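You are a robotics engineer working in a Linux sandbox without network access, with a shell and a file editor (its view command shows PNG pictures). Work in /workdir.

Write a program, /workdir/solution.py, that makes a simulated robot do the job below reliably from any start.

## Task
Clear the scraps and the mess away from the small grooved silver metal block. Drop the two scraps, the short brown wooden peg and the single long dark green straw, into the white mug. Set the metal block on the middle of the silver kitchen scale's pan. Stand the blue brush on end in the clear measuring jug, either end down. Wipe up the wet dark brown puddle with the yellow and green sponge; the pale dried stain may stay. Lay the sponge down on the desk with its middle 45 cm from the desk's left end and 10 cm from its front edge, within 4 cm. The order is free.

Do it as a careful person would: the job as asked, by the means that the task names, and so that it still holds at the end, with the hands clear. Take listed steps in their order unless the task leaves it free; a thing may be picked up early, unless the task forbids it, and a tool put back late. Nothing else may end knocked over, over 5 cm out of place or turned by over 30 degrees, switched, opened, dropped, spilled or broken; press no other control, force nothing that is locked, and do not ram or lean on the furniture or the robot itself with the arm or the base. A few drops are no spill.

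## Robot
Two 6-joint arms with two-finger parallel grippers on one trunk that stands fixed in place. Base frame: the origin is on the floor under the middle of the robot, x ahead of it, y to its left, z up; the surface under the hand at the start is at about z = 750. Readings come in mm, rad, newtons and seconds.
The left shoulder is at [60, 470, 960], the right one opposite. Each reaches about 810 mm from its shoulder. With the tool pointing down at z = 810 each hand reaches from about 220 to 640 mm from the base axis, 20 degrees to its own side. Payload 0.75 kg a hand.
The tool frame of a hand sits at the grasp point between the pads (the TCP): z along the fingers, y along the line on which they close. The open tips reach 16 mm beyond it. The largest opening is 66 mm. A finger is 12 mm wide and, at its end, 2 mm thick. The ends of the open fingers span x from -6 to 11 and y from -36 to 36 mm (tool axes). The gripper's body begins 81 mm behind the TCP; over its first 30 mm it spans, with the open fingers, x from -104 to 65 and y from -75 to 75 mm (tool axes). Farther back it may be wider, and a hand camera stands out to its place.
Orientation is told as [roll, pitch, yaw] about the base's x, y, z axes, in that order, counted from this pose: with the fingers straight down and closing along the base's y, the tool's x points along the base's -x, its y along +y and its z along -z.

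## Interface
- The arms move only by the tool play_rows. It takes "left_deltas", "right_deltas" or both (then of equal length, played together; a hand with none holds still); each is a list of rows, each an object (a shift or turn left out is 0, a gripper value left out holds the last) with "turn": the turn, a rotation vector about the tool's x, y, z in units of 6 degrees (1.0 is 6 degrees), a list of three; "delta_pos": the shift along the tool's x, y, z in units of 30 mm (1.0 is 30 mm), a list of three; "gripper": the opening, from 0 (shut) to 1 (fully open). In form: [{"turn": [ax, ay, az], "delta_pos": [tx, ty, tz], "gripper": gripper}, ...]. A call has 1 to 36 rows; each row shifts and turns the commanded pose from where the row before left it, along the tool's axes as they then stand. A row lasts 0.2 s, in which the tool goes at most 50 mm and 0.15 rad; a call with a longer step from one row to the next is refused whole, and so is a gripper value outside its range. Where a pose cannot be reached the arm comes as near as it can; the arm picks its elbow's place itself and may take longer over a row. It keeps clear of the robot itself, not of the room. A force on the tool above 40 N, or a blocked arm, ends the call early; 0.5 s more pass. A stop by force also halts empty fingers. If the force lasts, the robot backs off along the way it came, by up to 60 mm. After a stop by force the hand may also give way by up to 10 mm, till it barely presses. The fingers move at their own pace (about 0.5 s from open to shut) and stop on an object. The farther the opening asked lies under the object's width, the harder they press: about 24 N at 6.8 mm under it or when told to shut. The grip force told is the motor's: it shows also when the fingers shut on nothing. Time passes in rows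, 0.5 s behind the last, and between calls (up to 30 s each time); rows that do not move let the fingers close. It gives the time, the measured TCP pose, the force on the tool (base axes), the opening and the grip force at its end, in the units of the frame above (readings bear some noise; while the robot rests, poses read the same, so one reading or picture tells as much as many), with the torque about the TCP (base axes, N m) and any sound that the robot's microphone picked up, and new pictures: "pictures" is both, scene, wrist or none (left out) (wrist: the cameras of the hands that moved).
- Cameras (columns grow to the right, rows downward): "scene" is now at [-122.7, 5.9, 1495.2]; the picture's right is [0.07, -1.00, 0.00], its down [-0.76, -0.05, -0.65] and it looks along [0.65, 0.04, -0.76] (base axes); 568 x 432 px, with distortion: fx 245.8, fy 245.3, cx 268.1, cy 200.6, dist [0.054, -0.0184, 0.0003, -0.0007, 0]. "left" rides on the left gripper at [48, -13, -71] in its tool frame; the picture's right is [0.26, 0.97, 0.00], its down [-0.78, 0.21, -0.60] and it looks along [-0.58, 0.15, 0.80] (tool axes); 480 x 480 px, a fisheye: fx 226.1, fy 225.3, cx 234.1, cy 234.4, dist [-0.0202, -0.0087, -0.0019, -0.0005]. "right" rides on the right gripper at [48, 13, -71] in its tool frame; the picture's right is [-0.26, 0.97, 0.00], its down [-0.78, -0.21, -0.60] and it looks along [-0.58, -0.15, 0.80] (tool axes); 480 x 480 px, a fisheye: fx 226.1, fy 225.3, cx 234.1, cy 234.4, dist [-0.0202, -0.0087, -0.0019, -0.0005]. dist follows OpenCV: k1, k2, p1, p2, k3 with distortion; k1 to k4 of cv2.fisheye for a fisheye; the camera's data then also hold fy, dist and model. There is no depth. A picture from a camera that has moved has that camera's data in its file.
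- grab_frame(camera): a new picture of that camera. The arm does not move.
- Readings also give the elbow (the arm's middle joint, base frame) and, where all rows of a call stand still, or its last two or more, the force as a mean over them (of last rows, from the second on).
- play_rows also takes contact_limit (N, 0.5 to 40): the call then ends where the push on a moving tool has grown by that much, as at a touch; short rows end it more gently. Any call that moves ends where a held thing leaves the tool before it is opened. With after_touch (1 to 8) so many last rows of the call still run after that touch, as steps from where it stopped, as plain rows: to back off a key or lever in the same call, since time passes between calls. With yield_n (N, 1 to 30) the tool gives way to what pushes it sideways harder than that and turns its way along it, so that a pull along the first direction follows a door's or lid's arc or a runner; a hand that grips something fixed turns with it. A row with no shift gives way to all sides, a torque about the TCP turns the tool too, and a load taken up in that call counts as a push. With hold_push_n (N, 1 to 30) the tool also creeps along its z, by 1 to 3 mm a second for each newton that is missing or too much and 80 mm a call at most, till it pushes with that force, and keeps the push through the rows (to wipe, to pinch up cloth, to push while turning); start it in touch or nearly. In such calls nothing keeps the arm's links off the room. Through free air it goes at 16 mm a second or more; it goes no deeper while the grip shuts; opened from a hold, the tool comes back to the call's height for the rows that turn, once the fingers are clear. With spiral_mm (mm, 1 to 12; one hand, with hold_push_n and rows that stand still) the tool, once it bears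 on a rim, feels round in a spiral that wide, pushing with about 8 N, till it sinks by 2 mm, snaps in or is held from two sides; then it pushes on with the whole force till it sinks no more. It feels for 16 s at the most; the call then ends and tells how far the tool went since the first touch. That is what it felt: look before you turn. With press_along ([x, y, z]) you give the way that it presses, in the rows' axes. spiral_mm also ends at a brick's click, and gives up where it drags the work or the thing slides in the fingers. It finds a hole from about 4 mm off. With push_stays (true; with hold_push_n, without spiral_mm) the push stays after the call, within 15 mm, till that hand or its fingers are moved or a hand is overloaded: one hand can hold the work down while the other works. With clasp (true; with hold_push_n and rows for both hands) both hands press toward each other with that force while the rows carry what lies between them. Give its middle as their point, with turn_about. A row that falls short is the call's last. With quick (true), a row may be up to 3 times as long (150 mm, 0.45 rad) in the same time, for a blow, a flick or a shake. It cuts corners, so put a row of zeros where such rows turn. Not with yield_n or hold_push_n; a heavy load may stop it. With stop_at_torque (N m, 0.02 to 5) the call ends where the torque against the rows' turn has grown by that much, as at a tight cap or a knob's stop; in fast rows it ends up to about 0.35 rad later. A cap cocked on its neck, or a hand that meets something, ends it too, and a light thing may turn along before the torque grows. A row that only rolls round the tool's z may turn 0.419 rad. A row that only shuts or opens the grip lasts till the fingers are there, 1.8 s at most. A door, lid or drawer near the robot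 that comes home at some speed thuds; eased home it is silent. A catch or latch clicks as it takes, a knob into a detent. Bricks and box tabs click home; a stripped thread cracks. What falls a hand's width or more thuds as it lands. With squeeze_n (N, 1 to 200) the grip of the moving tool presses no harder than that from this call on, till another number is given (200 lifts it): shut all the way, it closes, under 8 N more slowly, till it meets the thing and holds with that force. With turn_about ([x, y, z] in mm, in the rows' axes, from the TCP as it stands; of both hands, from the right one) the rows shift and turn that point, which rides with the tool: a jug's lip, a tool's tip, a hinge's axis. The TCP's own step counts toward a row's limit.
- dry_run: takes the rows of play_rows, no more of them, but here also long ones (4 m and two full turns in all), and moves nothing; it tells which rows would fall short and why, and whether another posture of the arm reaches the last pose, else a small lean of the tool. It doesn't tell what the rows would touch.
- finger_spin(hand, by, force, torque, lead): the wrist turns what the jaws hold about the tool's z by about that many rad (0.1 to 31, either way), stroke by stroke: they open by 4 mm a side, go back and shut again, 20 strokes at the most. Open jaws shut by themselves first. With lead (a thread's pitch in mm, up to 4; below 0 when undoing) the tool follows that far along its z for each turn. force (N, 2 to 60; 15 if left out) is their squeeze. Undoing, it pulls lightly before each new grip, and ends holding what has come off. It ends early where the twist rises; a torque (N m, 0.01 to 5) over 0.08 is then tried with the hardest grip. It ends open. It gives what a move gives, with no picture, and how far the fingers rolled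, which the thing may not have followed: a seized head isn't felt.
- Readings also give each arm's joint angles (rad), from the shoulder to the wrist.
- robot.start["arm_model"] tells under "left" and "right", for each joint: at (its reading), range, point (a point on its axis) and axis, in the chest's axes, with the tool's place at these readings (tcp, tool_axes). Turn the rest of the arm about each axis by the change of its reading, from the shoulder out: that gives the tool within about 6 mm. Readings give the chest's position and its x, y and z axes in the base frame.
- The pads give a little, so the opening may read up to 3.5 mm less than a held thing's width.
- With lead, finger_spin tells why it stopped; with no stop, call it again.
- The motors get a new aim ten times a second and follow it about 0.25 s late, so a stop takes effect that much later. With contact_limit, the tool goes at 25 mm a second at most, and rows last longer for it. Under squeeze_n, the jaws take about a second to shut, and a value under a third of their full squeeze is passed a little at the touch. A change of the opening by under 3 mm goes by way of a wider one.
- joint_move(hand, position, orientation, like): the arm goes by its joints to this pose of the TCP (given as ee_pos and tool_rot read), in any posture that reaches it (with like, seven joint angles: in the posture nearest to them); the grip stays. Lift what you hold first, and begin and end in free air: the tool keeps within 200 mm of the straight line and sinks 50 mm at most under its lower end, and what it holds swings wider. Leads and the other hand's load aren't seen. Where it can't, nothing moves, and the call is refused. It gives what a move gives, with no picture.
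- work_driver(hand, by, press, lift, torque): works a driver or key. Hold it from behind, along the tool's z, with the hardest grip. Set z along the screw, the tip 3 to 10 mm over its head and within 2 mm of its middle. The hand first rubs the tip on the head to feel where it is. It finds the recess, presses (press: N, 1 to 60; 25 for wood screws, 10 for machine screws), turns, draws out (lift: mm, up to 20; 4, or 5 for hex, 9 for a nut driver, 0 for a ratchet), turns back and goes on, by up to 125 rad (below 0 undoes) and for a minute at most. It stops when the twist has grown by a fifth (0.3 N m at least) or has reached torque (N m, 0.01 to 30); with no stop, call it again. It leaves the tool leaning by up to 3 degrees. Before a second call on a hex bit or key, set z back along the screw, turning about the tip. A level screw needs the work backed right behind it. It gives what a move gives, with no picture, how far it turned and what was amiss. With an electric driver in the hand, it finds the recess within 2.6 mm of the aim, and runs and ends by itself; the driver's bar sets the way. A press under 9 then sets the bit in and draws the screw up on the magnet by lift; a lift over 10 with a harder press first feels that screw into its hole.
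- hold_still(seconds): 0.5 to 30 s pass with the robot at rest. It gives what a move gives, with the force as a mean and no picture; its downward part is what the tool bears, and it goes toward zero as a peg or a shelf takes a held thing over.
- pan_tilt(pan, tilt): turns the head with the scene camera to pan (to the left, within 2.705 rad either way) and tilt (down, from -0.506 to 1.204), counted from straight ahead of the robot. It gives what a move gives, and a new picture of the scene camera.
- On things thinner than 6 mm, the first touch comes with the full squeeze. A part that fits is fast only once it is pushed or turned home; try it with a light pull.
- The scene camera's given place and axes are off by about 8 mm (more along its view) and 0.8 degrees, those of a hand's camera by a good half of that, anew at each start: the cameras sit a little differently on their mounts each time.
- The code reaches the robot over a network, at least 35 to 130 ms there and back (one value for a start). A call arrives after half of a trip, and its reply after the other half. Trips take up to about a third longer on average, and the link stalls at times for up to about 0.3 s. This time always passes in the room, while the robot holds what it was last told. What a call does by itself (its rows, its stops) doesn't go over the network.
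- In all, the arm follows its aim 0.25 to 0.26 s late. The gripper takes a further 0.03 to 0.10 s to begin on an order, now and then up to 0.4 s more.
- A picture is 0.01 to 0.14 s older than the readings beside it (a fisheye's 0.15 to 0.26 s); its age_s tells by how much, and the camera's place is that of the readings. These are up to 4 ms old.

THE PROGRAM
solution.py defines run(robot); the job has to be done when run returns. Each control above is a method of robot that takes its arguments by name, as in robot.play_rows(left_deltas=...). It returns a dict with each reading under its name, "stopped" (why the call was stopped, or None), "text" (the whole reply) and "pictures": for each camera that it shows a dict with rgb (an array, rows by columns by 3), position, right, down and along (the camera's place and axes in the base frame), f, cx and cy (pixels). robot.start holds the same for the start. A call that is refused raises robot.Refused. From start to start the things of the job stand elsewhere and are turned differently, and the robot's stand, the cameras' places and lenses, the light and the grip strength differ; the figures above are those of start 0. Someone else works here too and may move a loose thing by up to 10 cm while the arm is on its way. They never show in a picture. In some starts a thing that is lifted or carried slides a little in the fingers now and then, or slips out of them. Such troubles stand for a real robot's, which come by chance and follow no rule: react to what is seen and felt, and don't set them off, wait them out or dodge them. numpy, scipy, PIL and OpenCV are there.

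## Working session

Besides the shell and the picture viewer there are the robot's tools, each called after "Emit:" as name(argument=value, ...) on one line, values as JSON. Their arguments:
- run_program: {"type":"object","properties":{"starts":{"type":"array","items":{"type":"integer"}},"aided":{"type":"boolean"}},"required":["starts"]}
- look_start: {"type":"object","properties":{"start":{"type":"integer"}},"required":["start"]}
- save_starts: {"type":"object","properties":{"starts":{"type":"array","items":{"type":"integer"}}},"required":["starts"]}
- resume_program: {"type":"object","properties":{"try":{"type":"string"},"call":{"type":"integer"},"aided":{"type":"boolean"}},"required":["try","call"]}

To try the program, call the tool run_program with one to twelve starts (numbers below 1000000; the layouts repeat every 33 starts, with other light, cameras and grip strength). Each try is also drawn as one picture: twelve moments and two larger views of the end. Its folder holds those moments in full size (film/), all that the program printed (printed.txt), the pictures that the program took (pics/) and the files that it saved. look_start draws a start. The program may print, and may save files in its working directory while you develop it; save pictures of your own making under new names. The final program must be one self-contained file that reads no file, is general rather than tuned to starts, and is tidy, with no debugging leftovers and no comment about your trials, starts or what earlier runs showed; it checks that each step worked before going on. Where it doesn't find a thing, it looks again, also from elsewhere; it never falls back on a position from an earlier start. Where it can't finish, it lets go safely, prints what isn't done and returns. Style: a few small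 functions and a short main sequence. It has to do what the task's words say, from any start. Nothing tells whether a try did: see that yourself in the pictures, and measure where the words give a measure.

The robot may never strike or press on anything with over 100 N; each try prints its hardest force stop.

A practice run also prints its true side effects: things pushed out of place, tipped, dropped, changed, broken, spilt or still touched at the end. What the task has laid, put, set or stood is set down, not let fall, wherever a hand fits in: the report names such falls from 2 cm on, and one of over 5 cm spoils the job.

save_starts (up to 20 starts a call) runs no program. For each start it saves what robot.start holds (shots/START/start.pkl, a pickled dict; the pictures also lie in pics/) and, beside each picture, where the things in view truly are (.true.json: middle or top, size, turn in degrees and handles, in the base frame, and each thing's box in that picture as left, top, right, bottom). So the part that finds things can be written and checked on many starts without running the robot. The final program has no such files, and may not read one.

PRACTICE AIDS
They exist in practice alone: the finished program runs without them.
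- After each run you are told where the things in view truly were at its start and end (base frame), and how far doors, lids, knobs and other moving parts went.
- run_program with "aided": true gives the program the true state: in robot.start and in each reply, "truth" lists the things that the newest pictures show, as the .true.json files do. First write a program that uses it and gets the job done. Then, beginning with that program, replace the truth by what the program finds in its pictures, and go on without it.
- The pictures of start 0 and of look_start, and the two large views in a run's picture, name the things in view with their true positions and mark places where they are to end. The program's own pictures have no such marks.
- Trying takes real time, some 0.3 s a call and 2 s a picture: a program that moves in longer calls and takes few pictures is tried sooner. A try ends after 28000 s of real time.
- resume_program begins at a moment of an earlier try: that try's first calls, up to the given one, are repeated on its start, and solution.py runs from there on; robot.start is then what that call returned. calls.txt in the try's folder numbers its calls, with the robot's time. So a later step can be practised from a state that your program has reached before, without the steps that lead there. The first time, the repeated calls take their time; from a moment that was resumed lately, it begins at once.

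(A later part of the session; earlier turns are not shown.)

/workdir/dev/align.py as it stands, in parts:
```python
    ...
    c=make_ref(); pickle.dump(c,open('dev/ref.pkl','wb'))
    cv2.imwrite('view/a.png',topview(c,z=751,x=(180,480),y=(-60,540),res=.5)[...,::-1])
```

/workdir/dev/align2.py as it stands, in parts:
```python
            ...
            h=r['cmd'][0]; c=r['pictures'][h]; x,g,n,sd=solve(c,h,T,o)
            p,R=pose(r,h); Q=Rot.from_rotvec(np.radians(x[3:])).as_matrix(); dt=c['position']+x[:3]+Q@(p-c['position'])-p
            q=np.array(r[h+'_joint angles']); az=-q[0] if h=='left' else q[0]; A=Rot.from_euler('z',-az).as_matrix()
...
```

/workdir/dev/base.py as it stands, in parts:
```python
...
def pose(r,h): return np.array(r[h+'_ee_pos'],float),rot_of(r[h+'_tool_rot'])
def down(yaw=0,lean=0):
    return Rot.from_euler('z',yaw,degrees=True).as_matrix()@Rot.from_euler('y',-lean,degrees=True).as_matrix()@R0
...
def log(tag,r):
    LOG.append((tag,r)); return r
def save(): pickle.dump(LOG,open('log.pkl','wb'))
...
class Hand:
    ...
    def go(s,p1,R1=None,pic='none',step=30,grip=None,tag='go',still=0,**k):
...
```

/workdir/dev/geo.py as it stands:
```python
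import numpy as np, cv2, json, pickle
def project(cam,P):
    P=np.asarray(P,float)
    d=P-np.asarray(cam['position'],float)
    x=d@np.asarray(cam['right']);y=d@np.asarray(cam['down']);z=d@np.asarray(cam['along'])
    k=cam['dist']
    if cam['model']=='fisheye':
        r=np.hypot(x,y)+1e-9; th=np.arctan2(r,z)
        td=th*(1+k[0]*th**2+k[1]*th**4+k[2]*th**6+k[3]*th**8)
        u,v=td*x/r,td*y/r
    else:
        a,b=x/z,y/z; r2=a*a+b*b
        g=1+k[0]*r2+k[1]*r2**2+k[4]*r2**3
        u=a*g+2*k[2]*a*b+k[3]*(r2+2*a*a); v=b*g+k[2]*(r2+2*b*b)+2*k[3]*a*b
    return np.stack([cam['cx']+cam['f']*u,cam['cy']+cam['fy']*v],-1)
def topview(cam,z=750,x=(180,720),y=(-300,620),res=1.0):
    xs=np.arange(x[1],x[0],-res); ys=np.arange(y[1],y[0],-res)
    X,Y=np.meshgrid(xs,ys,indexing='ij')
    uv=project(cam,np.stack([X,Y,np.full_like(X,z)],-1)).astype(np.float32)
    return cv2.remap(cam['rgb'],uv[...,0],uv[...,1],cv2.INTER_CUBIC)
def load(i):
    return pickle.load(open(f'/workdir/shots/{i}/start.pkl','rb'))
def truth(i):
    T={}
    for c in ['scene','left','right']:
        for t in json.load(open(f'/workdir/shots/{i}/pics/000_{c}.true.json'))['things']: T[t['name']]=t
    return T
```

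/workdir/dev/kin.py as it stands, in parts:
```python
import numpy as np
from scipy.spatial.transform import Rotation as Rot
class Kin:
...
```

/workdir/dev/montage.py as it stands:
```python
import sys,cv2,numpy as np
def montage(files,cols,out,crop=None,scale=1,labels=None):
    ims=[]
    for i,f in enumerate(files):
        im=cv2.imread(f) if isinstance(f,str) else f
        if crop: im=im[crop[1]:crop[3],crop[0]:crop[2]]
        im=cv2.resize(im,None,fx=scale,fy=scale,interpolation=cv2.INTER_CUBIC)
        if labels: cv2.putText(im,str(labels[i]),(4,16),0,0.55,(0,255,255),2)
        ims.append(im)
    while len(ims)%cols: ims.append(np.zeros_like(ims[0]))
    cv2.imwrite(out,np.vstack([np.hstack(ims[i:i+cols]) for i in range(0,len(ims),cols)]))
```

```bash
cd /workdir && cat > dev/exp3.py <<'E'
def run(robot):
    r=log('start',robot.start)
    L,Rr=Hand(robot,'left'),Hand(robot,'right')
    Rr.go([300,-200,1000],down(60,30))
    Rr.go([330,-60,930],down(90,70))
    for yaw,g in ((90,1),(0,1),(90,0)):
        L.go([330,130,1000],down(yaw),grip=g,still=3)
        log('photo',robot.grab_frame(camera='right')); log('photo',robot.grab_frame(camera='scene'))
    Rr.go([300,-200,1000],down(60,30)); Rr.go([250,-400,1050],down(0))
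    L.go([300,350,900],down(-30),grip=0.4)
    L.go([300,350,800],still=1)
    r=L.go([300,350,745],contact_limit=5,step=5); print(r['text'][:400]); 
    print(robot.dry_run(left_deltas=[{'delta_pos':[0,0,-1]}])['text'][:600])
    def rel(d,**k):
        r=robot.play_rows(left_deltas=d,pictures='none',**k); print(d[0],len(d),r['t'],r['left_ee_pos'],r['left_tool_rot'],r['left_wrist_force'],r['stopped'])
    rel([{}]); rel([{'delta_pos':[0,0,-1]}]*2); rel([{'delta_pos':[0,0,1]}])
    rel([{'delta_pos':[0,0,1/6]}]*10,contact_limit=3)
    rel([{'delta_pos':[0,0,1/6]}]);rel([{'delta_pos':[0,0,1/6]}])
    for i in range(7): rel([{'delta_pos':[0,0,-1/6]}])
    rel([{'delta_pos':[0,0,-1]}]*3)
    print(robot.dry_run(left_deltas=[{'delta_pos':[-20,0,-1]}])['text'][:600])
    save()
E
sed -i 's/^        print(s.r\[.t.\],s.h,tag/        if tag!="go" or s.r["stopped"]: print(s.r["t"],s.h,tag/' dev/base.py
cat dev/base.py dev/exp3.py > solution.py
```

```text
(no output)
```

Emit:
run_program(starts=[0], aided=true)

```text
start 0: the program ran to its end; ended at 45 s after 32 calls; force stops 1, the hardest at 40 N; side effects: sponge was laid on the spill, not wiped over it; picture: runs/005_start0/film.png
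truly, at the start (base frame, mm): dowel middle [364.0, 25.0, 754.0], turned -90.0 degrees; mug middle [418.0, 259.0, 797.0], turned -177.0 degrees; long drinking straw middle [319.0, 218.0, 753.0], turned 20.0 degrees; aluminium offcut middle [362.0, 82.0, 760.0], turned 8.0 degrees; kitchen scale pan top [398.0, -110.0, 768.0], turned -90.0 degrees; dish brush middle [240.0, 60.0, 770.0], turned -90.0 degrees; measuring jug middle [521.0, 88.0, 822.0], turned -107.0 degrees; sponge middle [395.0, 453.0, 766.0]; desk front strip top [340.0, -450.0, 750.0], turned -90.0 degrees; dial middle [540.0, 250.0, 798.0], turned to 0.0 degrees (shut 0.0, open 355.0); kitchen timer middle [540.0, 250.0, 767.0], turned -90.0 degrees; function key middle [514.0, -392.0, 770.0], slid to -0.0 (shut 0.0, open 3.0); alt key middle [522.0, -415.0, 770.0], slid to -0.0 (shut 0.0, open 3.0)
truly, at the end (base frame, mm): dowel middle [364.0, 25.0, 754.0], turned -90.0 degrees; mug middle [418.0, 259.0, 797.0], turned -177.0 degrees; long drinking straw middle [319.0, 218.0, 753.0], turned 20.0 degrees; aluminium offcut middle [362.0, 82.0, 760.0], turned 8.0 degrees; kitchen scale pan top [398.0, -110.0, 768.0], turned -90.0 degrees; dish brush middle [240.0, 60.0, 770.0], turned -90.0 degrees; measuring jug middle [521.0, 88.0, 822.0], turned -107.0 degrees; sponge middle [395.0, 453.0, 766.0]; desk front strip top [340.0, -450.0, 750.0], turned -90.0 degrees; dial middle [540.0, 250.0, 798.0], turned to 0.0 degrees (shut 0.0, open 355.0); kitchen timer middle [540.0, 250.0, 767.0], turned -90.0 degrees; kitchen scale tare button middle [294.0, -165.0, 769.0], slid to -0.0 (shut 0.0, open 2.0); control key middle [505.0, -368.0, 770.0], slid to -0.0 (shut 0.0, open 3.0); function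 key middle [514.0, -392.0, 770.0], slid to -0.0 (shut 0.0, open 3.0); alt key middle [522.0, -415.0, 770.0], slid to -0.0 (shut 0.0, open 3.0); shift key middle [525.0, -368.0, 771.0], slid to -0.0 (shut 0.0, open 3.0)
truly, parts that move: dial turns from 0 (shut) to 355 (open) degrees: 0 at the start, 0 to 0 on the way, 0 at the end; function key slides from 0 (shut) to 3 (open) mm: -0 at the start, -0 to -0 on the way, -0 at the end; alt key slides from 0 (shut) to 3 (open) mm: -0 at the start, -0 to -0 on the way, -0 at the end; kitchen scale tare button slides from 0 (shut) to 2 (open) mm: -0 at the start, -0 to -0 on the way, -0 at the end; control key slides from 0 (shut) to 3 (open) mm: -0 at the start, -0 to -0 on the way, -0 at the end; shift key slides from 0 (shut) to 3 (open) mm: -0 at the start, -0 to -0 on the way, -0 at the end; caps lock key slides from 0 (shut) to 3 (open) mm: -0 at the start, -0 to -0 on the way, -0 at the end
 [-3.8, 1.5, 3.2] 26.3 0.4
t: 31.1
left_ee_pos: [303.9, 346.1, 766.1]
left_tool_rot: [-0.002, -0.018, -0.518]
left_wrist_force: [-3.8, 1.5, 3.2]
left_moment: [0.02, -0.37, -0.02]
left_grip_width: 26.3
left_grip_force: 0.4
left_joint angles: [0.468, 0.265, 0.0, 2.412, 0.007, 0.449, -0.058]
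left_elbow: [181.0, 408.9, 1234.0]
right_ee_pos: [251.0, -400.2, 1046.8]
right_tool_rot: [-0.007, 0.004, 0.003]
right_wrist_force: [-2.1,
every row is in reach
{} 1 32.0 [303.9, 346.1, 766.1] [-0.002, -0.016, -0.518] [-2.7, 2.1, 2.0] None
{'delta_pos': [0, 0, -1]} 2 33.0 [298.6, 348.6, 818.8] [-0.003, 0.005, -0.52] [-2.0, 0.4, -9.3] None
{'delta_pos': [0, 0, 1]} 1 33.8 [306.5, 344.5, 800.9] [-0.004, -0.026, -0.52] [4.2, -0.5, 6.8] None
{'delta_pos': [0, 0, 0.16666666666666666]} 10 36.3 [306.8, 344.3, 766.0] [-0.004, -0.028, -0.52] [-2.9, 1.9, 4.5] stopped in row 9 (left hand): the force on the tool changed by as much as was asked; the commanded pose now lies on the row's line, as far along as the tool got
{'delta_pos': [0, 0, 0.16666666666666666]} 1 37.1 [306.9, 344.3, 765.9] [-0.005, -0.028, -0.52] [-4.5, 2.3, 16.3] None
{'delta_pos': [0, 0, 0.16666666666666666]} 1 38.3 [306.9, 344.5, 766.0] [-0.005, -0.028, -0.518] [-4.6, 2.1, 4.6] stopped in row 1 (left hand): the force on the tool passed its limit at 40 N (the readings are from after the stop); the commanded pose is now the measured one
{'delta_pos': [0, 0, -0.16666666666666666]} 1 39.1 [305.2, 345.4, 766.1] [-0.005, -0.016, -0.522] [0.9, 0.4, -7.9] None
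{'delta_pos': [0, 0, -0.16666666666666666]} 1 39.9 [303.7, 346.0, 769.5] [-0.007, -0.009, -0.522] [1.2, -0.8, -9.9] None
{'delta_pos': [0, 0, -0.16666666666666666]} 1 40.7 [303.8, 346.4, 774.8] [-0.007, -0.009, -0.522] [-0.7, -1.3, -11.3] None
{'delta_pos': [0, 0, -0.16666666666666666]} 1 41.5 [303.5, 346.6, 780.3] [-0.007, -0.009, -0.522] [2.2, -0.3, -10.0] None
{'delta_pos': [0, 0, -0.16666666666666666]} 1 42.3 [303.3, 346.4, 784.6] [-0.007, -0.009, -0.522] [0.2, -0.1, -10.1] None
{'delta_pos': [0, 0, -0.16666666666666666]} 1 43.1 [302.3, 347.0, 789.8] [-0.007, -0.005, -0.522] [-0.7, -0.3, -10.8] None
{'delta_pos': [0, 0, -0.16666666666666666]} 1 43.9 [301.9, 347.1, 794.7] [-0.007, -0.005, -0.522] [-1.6, 0.1, -11.0] None
{'delta_pos': [0, 0, -1]} 3 45.1 [300.5, 348.1, 882.9] [-0.009, -0.007, -0.523] [-1.1, -0.2, -9.4] None
left hand would fall short: row 1 (row 1: the arm is stretched; short by 282.0 mm and 0.0 rad; no clear posture reaches the last pose from here)
```

```bash
cd /workdir && cat > dev/chk5.py <<'E'
import sys; sys.path.insert(0,'dev')
from montage import *; from base import *; from geo import *
L=pickle.load(open(f'runs/005_start0/log.pkl','rb'))
ims=[]
for t,r in L:
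    if t=='photo' and 'right' in r['pictures']:
        c=r['pictures']['right']; p,R=pose(r,'left')
        s=.4; a=np.arange(-120,120,s); b=np.arange(-190,40,s); A,B=np.meshgrid(a,b)
        ax=1 if abs(R[0,1])>.7 else 0
        uv=project(c,p+A[...,None]*R[:,ax]+B[...,None]*R[:,2]).astype(np.float32)
        im=cv2.remap(c['rgb'],uv[...,0],uv[...,1],cv2.INTER_CUBIC)[...,::-1]; im=(255*(im/255.)**.6).astype(np.uint8).copy()
        for v in range(-120,121,20): cv2.line(im,(int((v+120)/s),0),(int((v+120)/s),900),(0,200,0) if v else (0,0,255),1); cv2.putText(im,str(v),(int((v+120)/s),12),0,.4,(0,0,255))
        for v in range(-180,41,20): cv2.line(im,(0,int((v+190)/s)),(900,int((v+190)/s)),(0,200,0) if v else (0,0,255),1); cv2.putText(im,str(v),(0,int((v+190)/s)),0,.4,(0,0,255))
        ims.append(im); print(R.T@(c['position']-p))
montage(ims,3,'view/a.png')
E
python3 dev/chk5.py
```

```text
Traceback (most recent call last):
  File "/workdir/dev/chk5.py", line 7, in <module>
    c=r['pictures']['right']; p,R=pose(r,'left')
                                  ~~~~^^^^^^^^^^
  File "/workdir/dev/base.py", line 5, in pose
    def pose(r,h): return np.array(r[h+'_ee_pos'],float),rot_of(r[h+'_tool_rot'])
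                                   ~^^^^^^^^^^^^^
KeyError: 'left_ee_pos'
```

View /workdir/view/a.png

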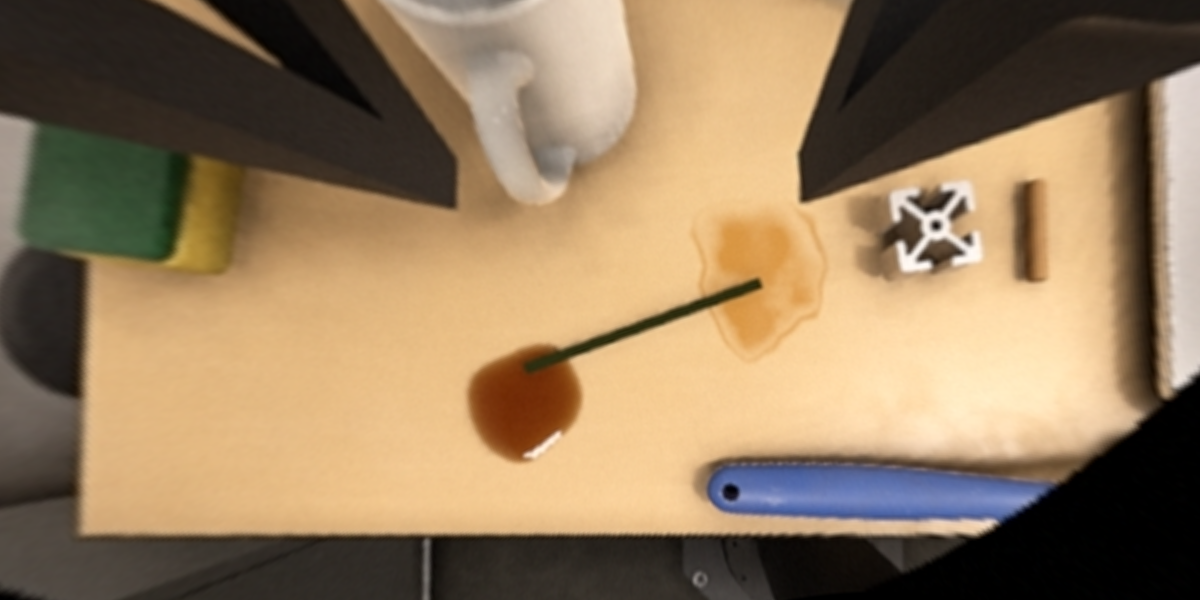

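```bash
cd /workdir && sed -i "s/^for t,r in L:/for t,r in L:\n    if 'left_ee_pos' in r: last=r/; s/p,R=pose(r,'left')/p,R=pose(last,'left'); print(r.keys())/" dev/chk5.py && python3 dev/chk5.py
```

```text
dict_keys(['stopped', 'text', 'taken', 'truth', 'pictures'])
[279.2  11.2  93.4]
dict_keys(['stopped', 'text', 'taken', 'truth', 'pictures'])
[  11.8 -276.2   94.5]
dict_keys(['stopped', 'text', 'taken', 'truth', 'pictures'])
[276.1  10.6  94.1]
```

View /workdir/view/a.png

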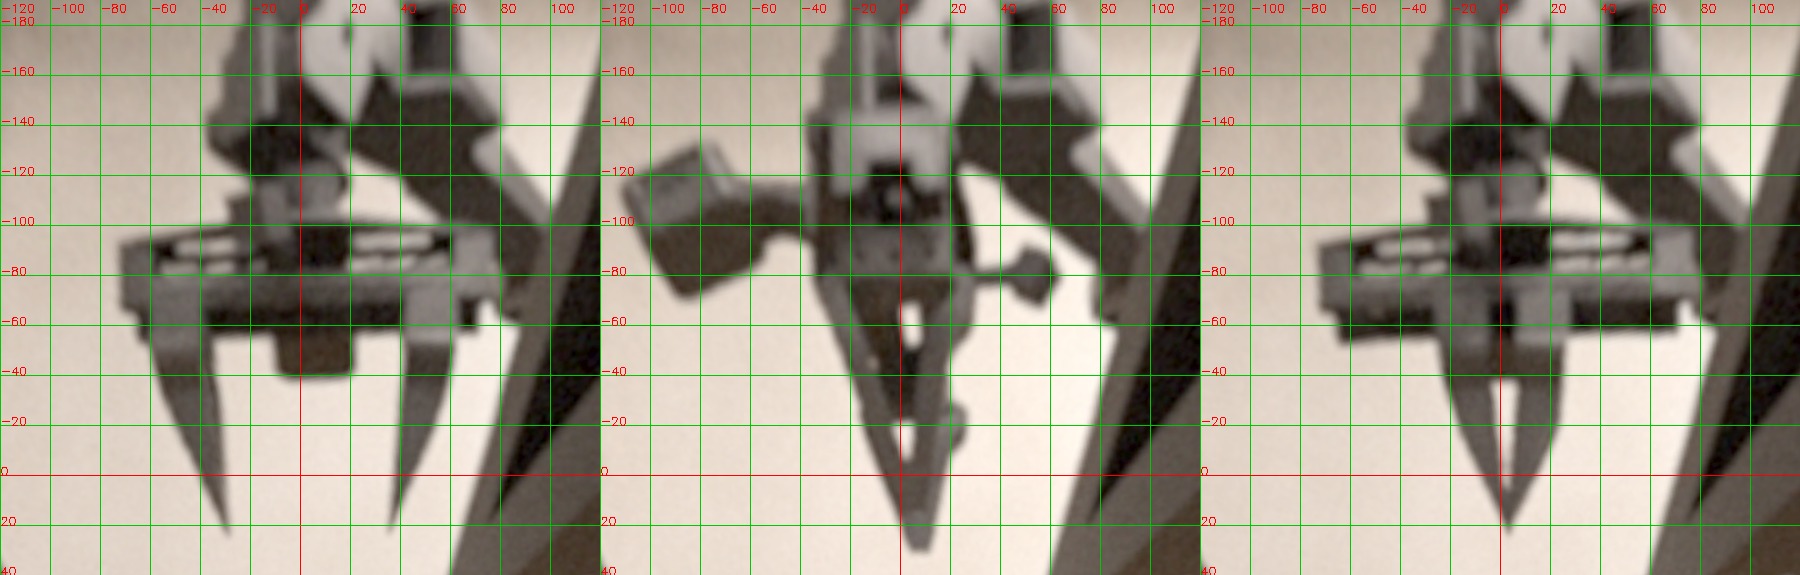

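Emit:
save_starts(starts=[33,34,35,36,37,38,39,40,41,42,43,44,45,46,47,48,49,50,51,52])

```text
shots/33: start.pkl, pics/000_scene.true.json, pics/000_right.true.json, pics/000_left.true.json
shots/34: start.pkl, pics/000_scene.true.json, pics/000_right.true.json, pics/000_left.true.json
shots/35: start.pkl, pics/000_scene.true.json, pics/000_right.true.json, pics/000_left.true.json
shots/36: start.pkl, pics/000_scene.true.json, pics/000_right.true.json, pics/000_left.true.json
shots/37: start.pkl, pics/000_scene.true.json, pics/000_right.true.json, pics/000_left.true.json
shots/38: start.pkl, pics/000_scene.true.json, pics/000_right.true.json, pics/000_left.true.json
shots/39: start.pkl, pics/000_scene.true.json, pics/000_right.true.json, pics/000_left.true.json
shots/40: start.pkl, pics/000_scene.true.json, pics/000_right.true.json, pics/000_left.true.json
shots/41: start.pkl, pics/000_scene.true.json, pics/000_right.true.json, pics/000_left.true.json
shots/42: start.pkl, pics/000_scene.true.json, pics/000_right.true.json, pics/000_left.true.json
shots/43: start.pkl, pics/000_scene.true.json, pics/000_right.true.json, pics/000_left.true.json
shots/44: start.pkl, pics/000_scene.true.json, pics/000_right.true.json, pics/000_left.true.json
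shots/45: start.pkl, pics/000_scene.true.json, pics/000_right.true.json, pics/000_left.true.json
shots/46: start.pkl, pics/000_scene.true.json, pics/000_right.true.json, pics/000_left.true.json
shots/47: start.pkl, pics/000_scene.true.json, pics/000_right.true.json, pics/000_left.true.json
shots/48: start.pkl, pics/000_scene.true.json, pics/000_right.true.json, pics/000_left.true.json
shots/49: start.pkl, pics/000_scene.true.json, pics/000_right.true.json, pics/000_left.true.json
shots/50: start.pkl, pics/000_scene.true.json, pics/000_right.true.json, pics/000_left.true.json
shots/51: start.pkl, pics/000_scene.true.json, pics/000_right.true.json, pics/000_left.true.json
shots/52: start.pkl, pics/000_scene.true.json, pics/000_right.true.json, pics/000_left.true.json
```

Emit:
save_starts(starts=[53,54,55,56,57,58,59,60,61,62,63,64,65,66,67,68,69,70,71,72])

```text
shots/53: start.pkl, pics/000_scene.true.json, pics/000_right.true.json, pics/000_left.true.json
shots/54: start.pkl, pics/000_scene.true.json, pics/000_right.true.json, pics/000_left.true.json
shots/55: start.pkl, pics/000_scene.true.json, pics/000_right.true.json, pics/000_left.true.json
shots/56: start.pkl, pics/000_scene.true.json, pics/000_right.true.json, pics/000_left.true.json
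shots/57: start.pkl, pics/000_scene.true.json, pics/000_right.true.json, pics/000_left.true.json
shots/58: start.pkl, pics/000_scene.true.json, pics/000_right.true.json, pics/000_left.true.json
shots/59: start.pkl, pics/000_scene.true.json, pics/000_right.true.json, pics/000_left.true.json
shots/60: start.pkl, pics/000_scene.true.json, pics/000_right.true.json, pics/000_left.true.json
shots/61: start.pkl, pics/000_scene.true.json, pics/000_right.true.json, pics/000_left.true.json
shots/62: start.pkl, pics/000_scene.true.json, pics/000_right.true.json, pics/000_left.true.json
shots/63: start.pkl, pics/000_scene.true.json, pics/000_right.true.json, pics/000_left.true.json
shots/64: start.pkl, pics/000_scene.true.json, pics/000_right.true.json, pics/000_left.true.json
shots/65: start.pkl, pics/000_scene.true.json, pics/000_right.true.json, pics/000_left.true.json
shots/66: start.pkl, pics/000_scene.true.json, pics/000_right.true.json, pics/000_left.true.json
shots/67: start.pkl, pics/000_scene.true.json, pics/000_right.true.json, pics/000_left.true.json
shots/68: start.pkl, pics/000_scene.true.json, pics/000_right.true.json, pics/000_left.true.json
shots/69: start.pkl, pics/000_scene.true.json, pics/000_right.true.json, pics/000_left.true.json
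shots/70: start.pkl, pics/000_scene.true.json, pics/000_right.true.json, pics/000_left.true.json
shots/71: start.pkl, pics/000_scene.true.json, pics/000_right.true.json, pics/000_left.true.json
shots/72: start.pkl, pics/000_scene.true.json, pics/000_right.true.json, pics/000_left.true.json
```

```bash
cd /workdir && cat > dev/chk6.py <<'E'
import sys; sys.path.insert(0,'dev')
from montage import *; from base import *; from geo import *
def cues(c):
    top=topview(c,x=(270,600),y=(-250,420),res=4).reshape(-1,3).astype(float)
    w=np.log((top[:,0]+10)/(top[:,2]+10)); ok=(w>.2)&(top[:,0]>80)
    desk=np.median(top[ok],0); l=np.log(c['rgb']+10.)-np.log(desk+10)
    return desk,np.stack([l[...,2]-l[...,0],l[...,1]-(l[...,0]+l[...,2])/2,l.mean(-1)],-1)
D=[];ims=[]
for i in range(73):
    c=load(i)['pictures']['scene']; d,f=cues(c); D.append(np.r_[d,np.log((d[0]+10)/(d[2]+10))*100])
    if i in (2,5,11,17,16,12):
        row=[]
        for k,(lo,hi) in enumerate([(-.6,.8),(-.3,.5),(-1.2,.4)]):
            c2=dict(c); c2['rgb']=np.clip((f[...,k]-lo)/(hi-lo)*255,0,255).astype(np.uint8)
            row.append(cv2.applyColorMap(topview(c2,x=(190,860),y=(-250,600),res=2.7),cv2.COLORMAP_TURBO))
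        ims.append(row)
D=np.array(D); print(D.min(0),np.median(D,0),D.max(0))
montage([r[k] for k in range(3) for r in ims],6,'view/a.png')
E
python3 dev/chk6.py
```

```text
[146.  119.   84.   25.4] [201.  164.  118.   50.2] [254.  238.  181.   57.7]
```

View /workdir/view/a.png

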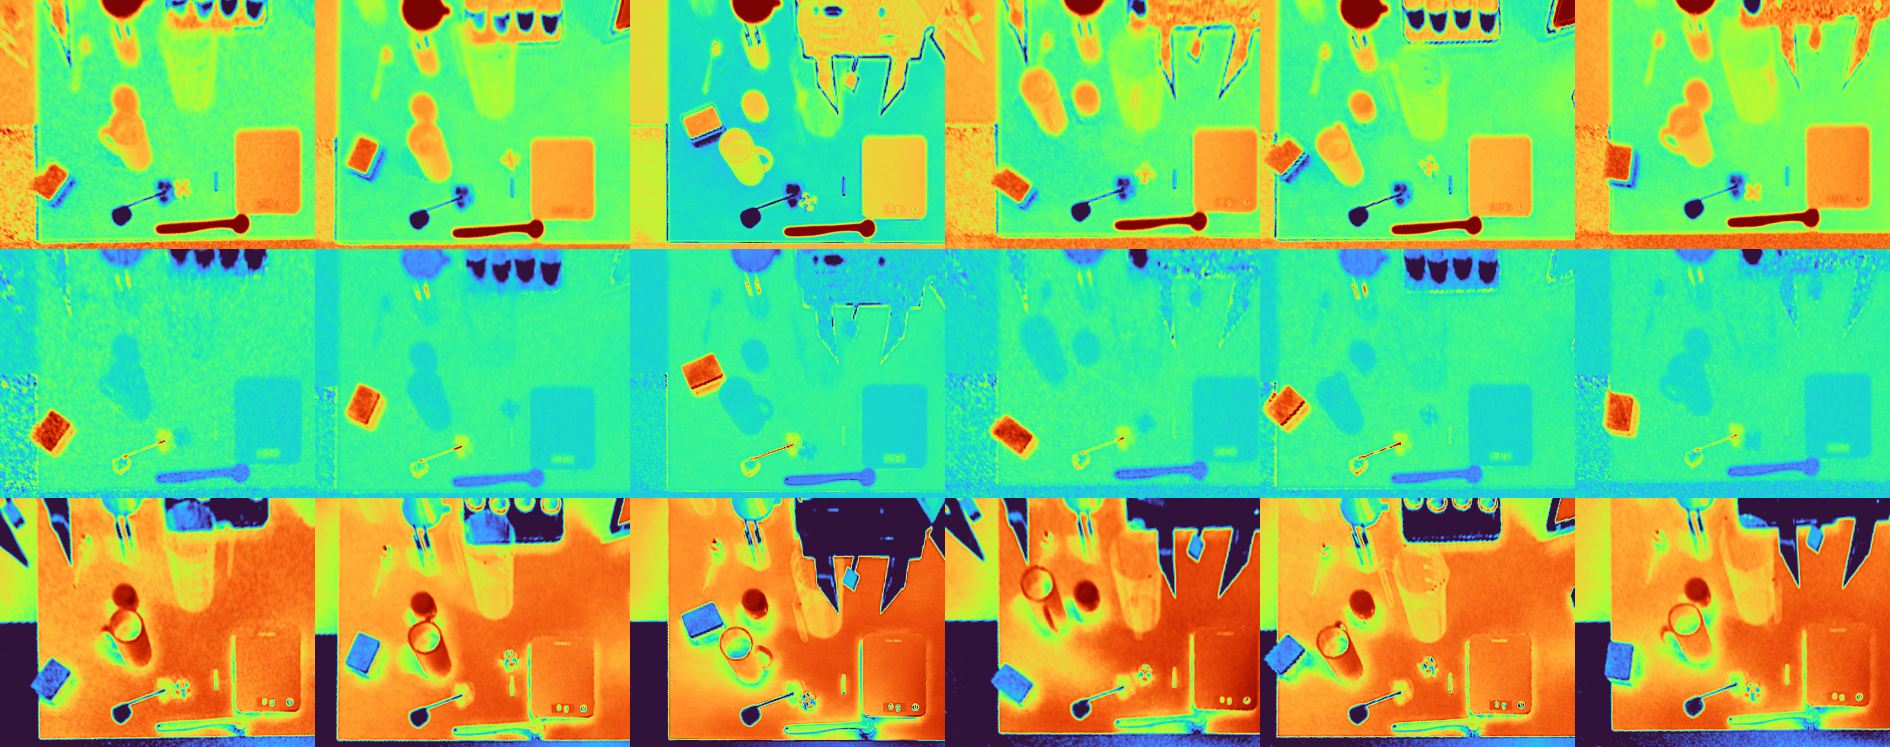

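```bash
mkdir -p /workdir/src && cd /workdir && cat > src/a_head.py <<'E'
"""Tidies the desk: scraps into the mug, block onto the scale, puddle wiped, sponge laid down, brush into the jug.

The head camera finds the things and checks each result; a hand's own camera guides the last
centimetres.  Lengths are in mm and angles in degrees, in the base frame, unless told otherwise.
"""
from collections import namedtuple

import cv2
import numpy as np
from scipy.spatial.transform import Rotation

DESK = 750.0
UP = np.array([0.0, 0.0, 1.0])
WORK_AREA = ((190, 720), (-330, 590))


def ramp(value, low, high):
    """0 at low, 1 at high, and straight in between."""
    return np.clip((value - low) / (high - low), 0, 1)


def heading(angle):
    return np.array([np.cos(np.radians(angle)), np.sin(np.radians(angle)), 0.0])


def bearing(vector):
    return np.degrees(np.arctan2(vector[1], vector[0]))


def wrap(angle, period=360):
    return (angle + period / 2) % period - period / 2


def gap(a, b):
    """The level distance of two points."""
    return np.hypot(a[0] - b[0], a[1] - b[1])


def grid(*axes):
    """Every combination of the given values, one a row."""
    return np.stack(np.meshgrid(*axes, indexing="ij"), -1).reshape(-1, len(axes)).astype(float)


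E
cat > src/b_see.py <<'E'
# ---------------------------------------------------------------- seeing

class View:
    """A picture with its camera, and maps that tell how each pixel's colour differs from the desk's."""

    def __init__(self, picture):
        self.camera = picture
        self.position = np.array(picture["position"], float)
        self.axes = np.array([picture[axis] for axis in ("right", "down", "along")], float)
        self.close = picture["model"] == "fisheye"
        logs = np.log(picture["rgb"].astype(np.float32) + 10)
        red, green, blue = np.moveaxis(logs - self.desk_colour(logs), -1, 0)
        cool, light, leafy = blue - red, (red + green + blue) / 3, green - (red + blue) / 2
        lit = ramp(light, -1.1, -0.7)
        self.maps = {
            "light": light,
            "cool": cool,
            "wood": ramp(cool, 0.4, 0.1) * ramp(leafy, 0.25, 0.15) * lit,
            "grey": ramp(cool, 0.05, 0.45) * ramp(cool, 1.0, 0.8) * ramp(leafy, 0.25, 0.15) * lit,
            "green": ramp(green - red, 0.2, 0.8) * ramp(leafy, 0.05, 0.2),
            "blue": ramp(cool, 0.55, 1.15) * ramp(leafy, 0.15, 0.05) * ramp(blue, -1.0, -0.6),
            "wet": ramp(red - green, 0.2, 0.45) * ramp(cool, -0.2, -0.5),
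            "haze": np.clip(cool, -0.05, 0.25),
            "dark": ramp(red, 0, -1.6),
            "brown": ramp(blue, 0.1, -0.9),
            "shine": ramp(blue, -0.6, 0.5),
        }

    def desk_colour(self, logs):
        points = grid(np.arange(270, 650, 8), np.arange(-300, 450, 8), [DESK])
        colours = np.stack([self.sample(logs[..., i], points) for i in range(3)], -1)
        colours = colours[colours[:, 0] > np.percentile(colours[:, 0], 97) - 0.6]
        warmth = colours[:, 0] - colours[:, 2]
        return np.median(colours[abs(warmth - np.percentile(warmth, 75)) < 0.12], 0).astype(np.float32)

    def project(self, points):
        """The pixel columns and rows of points."""
        x, y, z = np.moveaxis((points - self.position) @ self.axes.T, -1, 0).astype(np.float32)
        k = [float(value) for value in self.camera["dist"]]
        radius = np.hypot(x, y) + 1e-6
        if self.close:
            angle = np.arctan2(radius, z)
            a2 = np.minimum(angle, 1.4) ** 2
            scale = angle * (1 + a2 * (k[0] + a2 * (k[1] + a2 * (k[2] + a2 * k[3])))) / radius
        else:
            z = np.maximum(z, 1)
            a2 = np.minimum(radius / z, 1.6) ** 2
            scale = (1 + a2 * (k[0] + a2 * (k[1] + a2 * k[4]))) / z
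        return self.camera["cx"] + self.camera["f"] * scale * x, self.camera["cy"] + self.camera["fy"] * scale * y

    def sample(self, image, points):
        """The values of an image, or of the map of that name, where points show in it."""
        image = self.maps[image] if isinstance(image, str) else image
        columns, rows = self.project(points)
        return ndimage.map_coordinates(image, [rows, columns], order=1, mode="constant")


Found = namedtuple("Found", "at angle score")
Model = namedtuple("Model", "height step period seed score least")


def circle(radius, z=0.0, count=24):
    return np.array([radius * heading(angle) + z * UP for angle in np.arange(count) * 360 / count])


def outline(length, width, margins, corner=8.0, count=5):
    """Points along a rectangle's four sides, so far outside it as each of the margins tells."""
    along, across = (np.linspace(corner - size / 2, size / 2 - corner, count) for size in (length, width))
    margins = np.array(margins, float)
    return np.vstack([grid(along, side * (width / 2 + margins), [0]) for side in (1, -1)]
                     + [grid(side * (length / 2 + margins), across, [0]) for side in (1, -1)])


def edge_contrast(probe, cue, length, width, corner):
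    margins = np.array([1.0, 3.0, 6.0])
    return (probe(cue, outline(length, width, -margins, corner)).mean(-1)
            - probe(cue, outline(length, width, margins, corner)).mean(-1))


def ridge(probe, cue, length, width, count):
    """How well a rod of that size stands out, along all its length and no farther."""
    def relief(along):
        middle = sum(probe(cue, grid(along, [y], [0])) for y in (-width / 4, 0, width / 4)) / 3
        return middle - np.maximum(*(probe(cue, grid(along, [y], [0])) for y in (-width / 2 - 5, width / 2 + 5)))
    body = np.sort(relief(np.linspace(2 - length / 2, length / 2 - 2, count)), -1)
    beyond = relief([side * (length / 2 + extra) for side in (1, -1) for extra in (2, 6, 12)])
    return (body.mean(-1) + body[:, count // 4]) / 2 - 0.5 * np.maximum(beyond, 0).mean(-1)


def straw_score(probe):
    return ridge(probe, "dark", 123, 5, 20) * probe("wood", grid(np.linspace(-55, 55, 6), [-12, 12], [0])).mean(-1)


def peg_score(probe):
    warm = -probe("cool", grid([-16, -8, 0, 8, 16], [0], [0])).mean(-1)
    around = np.sort(probe("dark", outline(49, 9, [11], 0, 4)), -1)[:, :-4]
    return ridge(probe, "brown", 49, 8, 12) * ramp(warm, -0.15, 0.05) - 0.5 * (around[:, -1] - around[:, 0])


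def block_score(probe):
    """The cut face: a bright cross with arrow heads, dark grooves between its arms, and desk around it."""
    quarter = lambda points: np.vstack([np.array(points, float) @ turn_about_z(a).T for a in (0, 90, 180, 270)])
    metal = quarter([(6, 6, 0), (10, 10, 0), (14, 14, 0), (17, 17, 0), (17.3, 11, 0), (11, 17.3, 0), (3.5, 3.5, 0)])
    grooves = quarter([(10, 0, 0), (12, 4, 0), (12, -4, 0), (15, 0, 0)])
    pattern = probe("shine", metal).mean(-1) - probe("shine", grooves).mean(-1)
    grey = probe("grey", metal).mean(-1) - probe("grey", outline(38, 38, [12], -4, 4)).mean(-1)
    return np.minimum(pattern + 0.1, 2 * grey) + 0.3 * (pattern + grey)


def sponge_score(probe):
    return edge_contrast(probe, "green", 90, 60, 9)


def scale_score(probe):
    return edge_contrast(probe, "grey", 220, 170, 18) * ramp(probe("grey", grid([-60, 0, 60], [-45, 0, 45], [0])).mean(-1), 0, 0.5)


def brush_score(probe):
    """The origin is the middle of the brush; its head lies toward +x and higher than the handle's end."""
    inside = np.array([(x, y, BRUSH_RISE(x)) for x in (-120, -110, -80, -50, -20, 10, 40, 70) for y in (-4, 4)], float)
    beside = np.array([(x, y, BRUSH_RISE(x)) for x in (-110, -80, -50, -20, 10, 40, 65) for y in (-17, 17)]
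                      + [(-131, 0, -8), (-138, 0, -8)], float)
    head = [102, 0, BRUSH_RISE(102)]
    return (2 * (probe("blue", inside).mean(-1) - probe("blue", beside).mean(-1))
            + probe("blue", circle(15, count=10) + head).mean(-1) - probe("blue", circle(28, count=10) + head)[:, [0, 1, 2, 3, 7, 8, 9]].mean(-1)) / 3


def BRUSH_RISE(x):
    return np.interp(x, [-125, -65, 20, 100], [-10, -7, 2, 11])


def mug_score(probe):
    """The rim: a white ring that is brighter than the inner wall, on a white body."""
    rim, wall = probe("light", circle(37)), probe("light", circle(30))
    white = probe("grey", np.vstack([circle(36, count=12), circle(24, -45, 8), circle(24, -85, 8)])).mean(-1)
    ring = np.clip(rim - wall, -0.2, 0.25).mean(-1) + np.clip(probe("shine", circle(37)) - probe("shine", circle(43)), -0.3, 0.3).mean(-1)
    return ring * white ** 2


def jug_score(probe):
    """The outline of the clear cone, inside which the desk looks a little grey."""
    contrast = lambda inner, outer: (probe("haze", inner, facing=True) - probe("haze", outer, facing=True)).mean(-1)
    flank = lambda side, extra: np.array([(0, side * (JUG_RADIUS(z) + e), z) for z in np.linspace(5, 110, 8) for e in extra])
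    foot = lambda extra: np.array([(JUG_RADIUS(0) + e) * heading(a) for a in np.linspace(120, 240, 7) for e in extra])
    parts = np.array([contrast(flank(1, [-3, -7]), flank(1, [3, 7])), contrast(flank(-1, [-3, -7]), flank(-1, [3, 7])),
                      contrast(foot([-4, -9]), foot([4, 9]))])
    return (parts.mean(0) + parts.min(0)) / 2


def JUG_RADIUS(z):
    return 47 + 13 * z / 145


def puddle_score(probe):
    return probe("wet", np.vstack([circle(8, count=6), circle(16, count=12), circle(22, count=12)])).mean(-1)


def corner_score(probe):
    """The desk's front left corner; the desk lies toward +x and -y."""
    edges = lambda margins: np.vstack([grid(np.linspace(20, 400, 12), margins, [0]),
                                       grid(-np.array(margins), np.linspace(-700, -20, 12), [0])])
    return probe("wood", edges([-2, -5, -10])).mean(-1) - probe("wood", edges([2, 5, 10])).mean(-1)


MODELS = {
    "straw": Model(3, 3, 180, ("dark", 0.3, 1), straw_score, 0.1),
    "peg": Model(5, 3, 180, ("brown", 0.2, 1), peg_score, 0.06),
    "block": Model(20, 3, 90, ("grey", 0.1, 1), block_score, 0.15),
    "sponge": Model(32, 5, 180, ("green", 0.3, 1), sponge_score, 0.25),
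    "scale": Model(18, 6, 180, ("grey", 0.4, 1), scale_score, 0.2),
    "brush": Model(25, 5, 360, ("blue", 0.3, 1), brush_score, 0.35),
    "mug": Model(94, 3, 0, ("wood", 0, 0.7), mug_score, 0.1),
    "jug": Model(0, 4, 0, ("haze", 0.03, 0.24), jug_score, 0.03),
    "puddle": Model(1, 3, 0, ("wet", 0.2, 1), puddle_score, 0.3),
}


def turn_about_z(angle):
    return Rotation.from_euler("z", angle, degrees=True).as_matrix()


def rate(view, model, poses):
    """The model's score at each pose (x, y, z, angle)."""
    def probe(cue, points, facing=False):
        away = poses[:, :2] - view.position[:2]
        angle = (np.arctan2(away[:, 1], away[:, 0]) if facing else np.radians(poses[:, 3]))[:, None]
        x, y, z = np.asarray(points, float).T
        turned = np.broadcast_arrays(x * np.cos(angle) - y * np.sin(angle), x * np.sin(angle) + y * np.cos(angle), z)
        return view.sample(cue, poses[:, None, :3] + np.stack(turned, -1))
    return model.score(probe)


def refine(view, model, pose, turn, depth):
    """Climbs to the best pose near the given one; depth is the first step along the line of sight."""
    steps = np.arange(-2, 3)
    for shrink in (1, 0.6, 0.35, 0.2, 0.1):
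        sight = (pose[:3] - view.position) / (pose[2] - view.position[2])
        moves = grid(steps * model.step / 2, steps * model.step / 2, steps * turn if turn else [0], steps * depth if depth else [0]) * shrink
        poses = pose + np.c_[moves[:, :2], 0 * moves[:, 0], moves[:, 2]] + np.outer(moves[:, 3], [*sight, 0])
        scores = rate(view, model, poses)
        pose = poses[scores.argmax()]
    return Found(pose[:3], pose[3], scores.max())


def find(view, name, near=None, radius=130, depth=0, height=None):
    """Where the thing shows best, in the work area or around near; None if it shows nowhere."""
    model = MODELS[name]
    area = WORK_AREA if near is None else [(near[i] - radius, near[i] + radius) for i in (0, 1)]
    places = grid(*(np.arange(*span, model.step) for span in area), [DESK + model.height if height is None else height])
    cue, low, high = model.seed
    seeds = view.sample(cue, places)
    places = places[(seeds >= low) & (seeds <= high)]
    if not len(places):
        return None
    turn = {"straw": 6, "brush": 5, "scale": 6}.get(name, 15) if model.period else 0
    angles = np.arange(0, model.period, turn) if turn else [0]
    poses = np.vstack([np.c_[places, np.full(len(places), angle)] for angle in angles])
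    scores = np.concatenate([rate(view, model, part) for part in np.array_split(poses, len(poses) // 5000 + 1)])
    best = []
    for _ in range(3):
        pose = poses[scores.argmax()]
        best.append(refine(view, model, pose, turn / 3, depth))
        scores[np.hypot(*(poses[:, :2] - pose[:2]).T) < 20] = -1
    found = max(best, key=lambda candidate: candidate.score)
    return found


E
sed -i 's/^from scipy.spatial.transform import Rotation/from scipy import ndimage\nfrom scipy.spatial.transform import Rotation/' src/a_head.py
cat > dev/lib.py <<'E'
import glob,sys,os,pickle,time
os.chdir('/workdir'); sys.path.insert(0,'/workdir/dev')
import geo
from montage import montage
for f in sorted(glob.glob('/workdir/src/*.py')): exec(compile(open(f).read(),f,'exec'))
np.set_printoptions(precision=1,suppress=True,linewidth=220)
NAMES={'straw':'long drinking straw','peg':'dowel','block':'aluminium offcut','sponge':'sponge','scale':'kitchen scale pan','brush':'dish brush','mug':'mug','jug':'measuring jug'}
def true_pose(T,name):
    if name=='puddle': return np.array(T['desk front strip']['top'])-[340,-450,0]+[280,280,0],0
    if name=='corner': return np.array(T['desk front strip']['top'])-[340,-450,0]+[210,500,0],0
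    t=T[NAMES[name]]; c=np.array(t.get('centre',t.get('top')),float); a=t.get('yaw',0)
    if name in('straw','peg'): a+=90
    if name=='scale': c=c-[18,0,0]; a=0
    if name=='mug': c=c-19*heading(a)
    if name=='jug': c=c-14.5*heading(a)
    if name=='sponge':
        k=np.array(t['corners']); d=k[1]-k[0]; a=bearing(d)+(0 if np.hypot(*d[:2])>75 else 90)
    return c,a
E
cat > dev/t_scene.py <<'E'
from lib import *
from multiprocessing import Pool
names=sys.argv[2:] or list(MODELS)
def one(i):
    T=geo.truth(i); v=View(geo.load(i)['pictures']['scene']); out={}
    for n in dict.fromkeys(['sponge','puddle','straw','scale']+names):
        t=time.time(); f=find(v,n) if n in names else find(v,n,true_pose(T,n)[0],35); c,a=true_pose(T,n)
        out[n]=(np.r_[(f.at-c)[:2],wrap(f.angle-a,MODELS[n].period or 1e-9),f.score,time.time()-t,c[:2]] if f else np.full(7,np.nan))
    # remove the camera's own error with a similarity fitted to four landmarks
    K=np.array([out[n] for n in('sponge','puddle','straw','scale')]); z=K[:,5]+1j*K[:,6]; w=K[:,0]+1j*K[:,1]
    A=np.c_[z,np.ones(4)]; s=np.linalg.lstsq(A,w,rcond=None)[0]
    for n in out:
        e=out[n][0]+1j*out[n][1]-(s[0]*(out[n][5]+1j*out[n][6])+s[1]); out[n]=np.r_[e.real,e.imag,out[n][2:5],out[n][:2]]
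    return out
ids=list(range(int(sys.argv[1])))
with Pool(2) as p: R=p.map(one,ids)
for n in names:
    E=np.array([r[n] for r in R]); bad=~(np.hypot(E[:,0],E[:,1])<15); G=E[~bad]
    print(f'{n:7s} mean',G[:,:3].mean(0),'sd',G[:,:3].std(0),'max',abs(G[:,:3]).max(0),'raw max',abs(G[:,5:]).max(0),'score %.2f/%.2f/%.2f'%(G[:,3].min(),np.median(G[:,3]),G[:,3].max()),'t %.1f'%G[:,4].mean(),'BAD',[(i,int(E[i,0]),int(E[i,1]),round(float(E[i,3]),2)) for i in np.where(bad)[0].tolist() if E[i,0]==E[i,0]][:12],bad.sum())
E
time python3 dev/t_scene.py 8
```

```text
straw   mean [ 3.1 -4.1 -0.2] sd [1.9 5.5 0.8] max [ 5.9 12.6  1.6] raw max [25.2 19.8] score 0.23/0.32/0.53 t 4.9 BAD [] 0
peg     mean [-1.1  2.   2.8] sd [1.9 1.1 1.2] max [3.1 3.2 4. ] raw max [17.7 16.7] score 0.46/0.49/0.52 t 2.7 BAD [(0, -49, 202, 0.58), (1, -48, 190, 0.6), (2, -48, 197, 0.57), (5, -50, 203, 0.54), (6, -45, 186, 0.5), (7, -49, 202, 0.59)] 6
block   mean [0.5 1.9 0.6] sd [1.  1.2 1.3] max [2.  4.  3.2] raw max [20.8 15.1] score 0.78/0.87/1.03 t 0.6 BAD [] 0
sponge  mean [-2.   2.1  0.8] sd [0.6 2.3 0.6] max [3.  5.5 2. ] raw max [18.2 20. ] score 0.30/0.37/0.42 t 0.1 BAD [] 0
scale   mean [-1.6  0.7  0.4] sd [1.2 1.7 0.4] max [3.9 2.8 1. ] raw max [18.5 18.2] score 0.44/0.48/0.55 t 0.8 BAD [] 0
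brush   mean [-3.2  6.2  0.7] sd [1.1 2.2 0.4] max [4.6 8.9 1.3] raw max [17.1 21.9] score 0.68/0.74/0.84 t 0.1 BAD [] 0
mug     mean [ 1.3  1.9 -0. ] sd [1.7 1.8 0. ] max [4.8 5.1 0. ] raw max [21.1 14.8] score 0.14/0.19/0.24 t 0.2 BAD [] 0
jug     mean [ 4.3  1.5 -0. ] sd [2.7 1.3 0. ] max [8.4 3.2 0. ] raw max [28.8 15. ] score 0.06/0.07/0.08 t 0.1 BAD [(4, -274, -150, 0.05)] 1
puddle  mean [0.5 1.4 0. ] sd [0.9 2.  0. ] max [1.8 4.4 0. ] raw max [18.3 18.1] score 0.82/0.86/0.93 t 0.0 BAD [] 0
real	0m41.849s
user	1m15.780s
sys	0m0.536s
```

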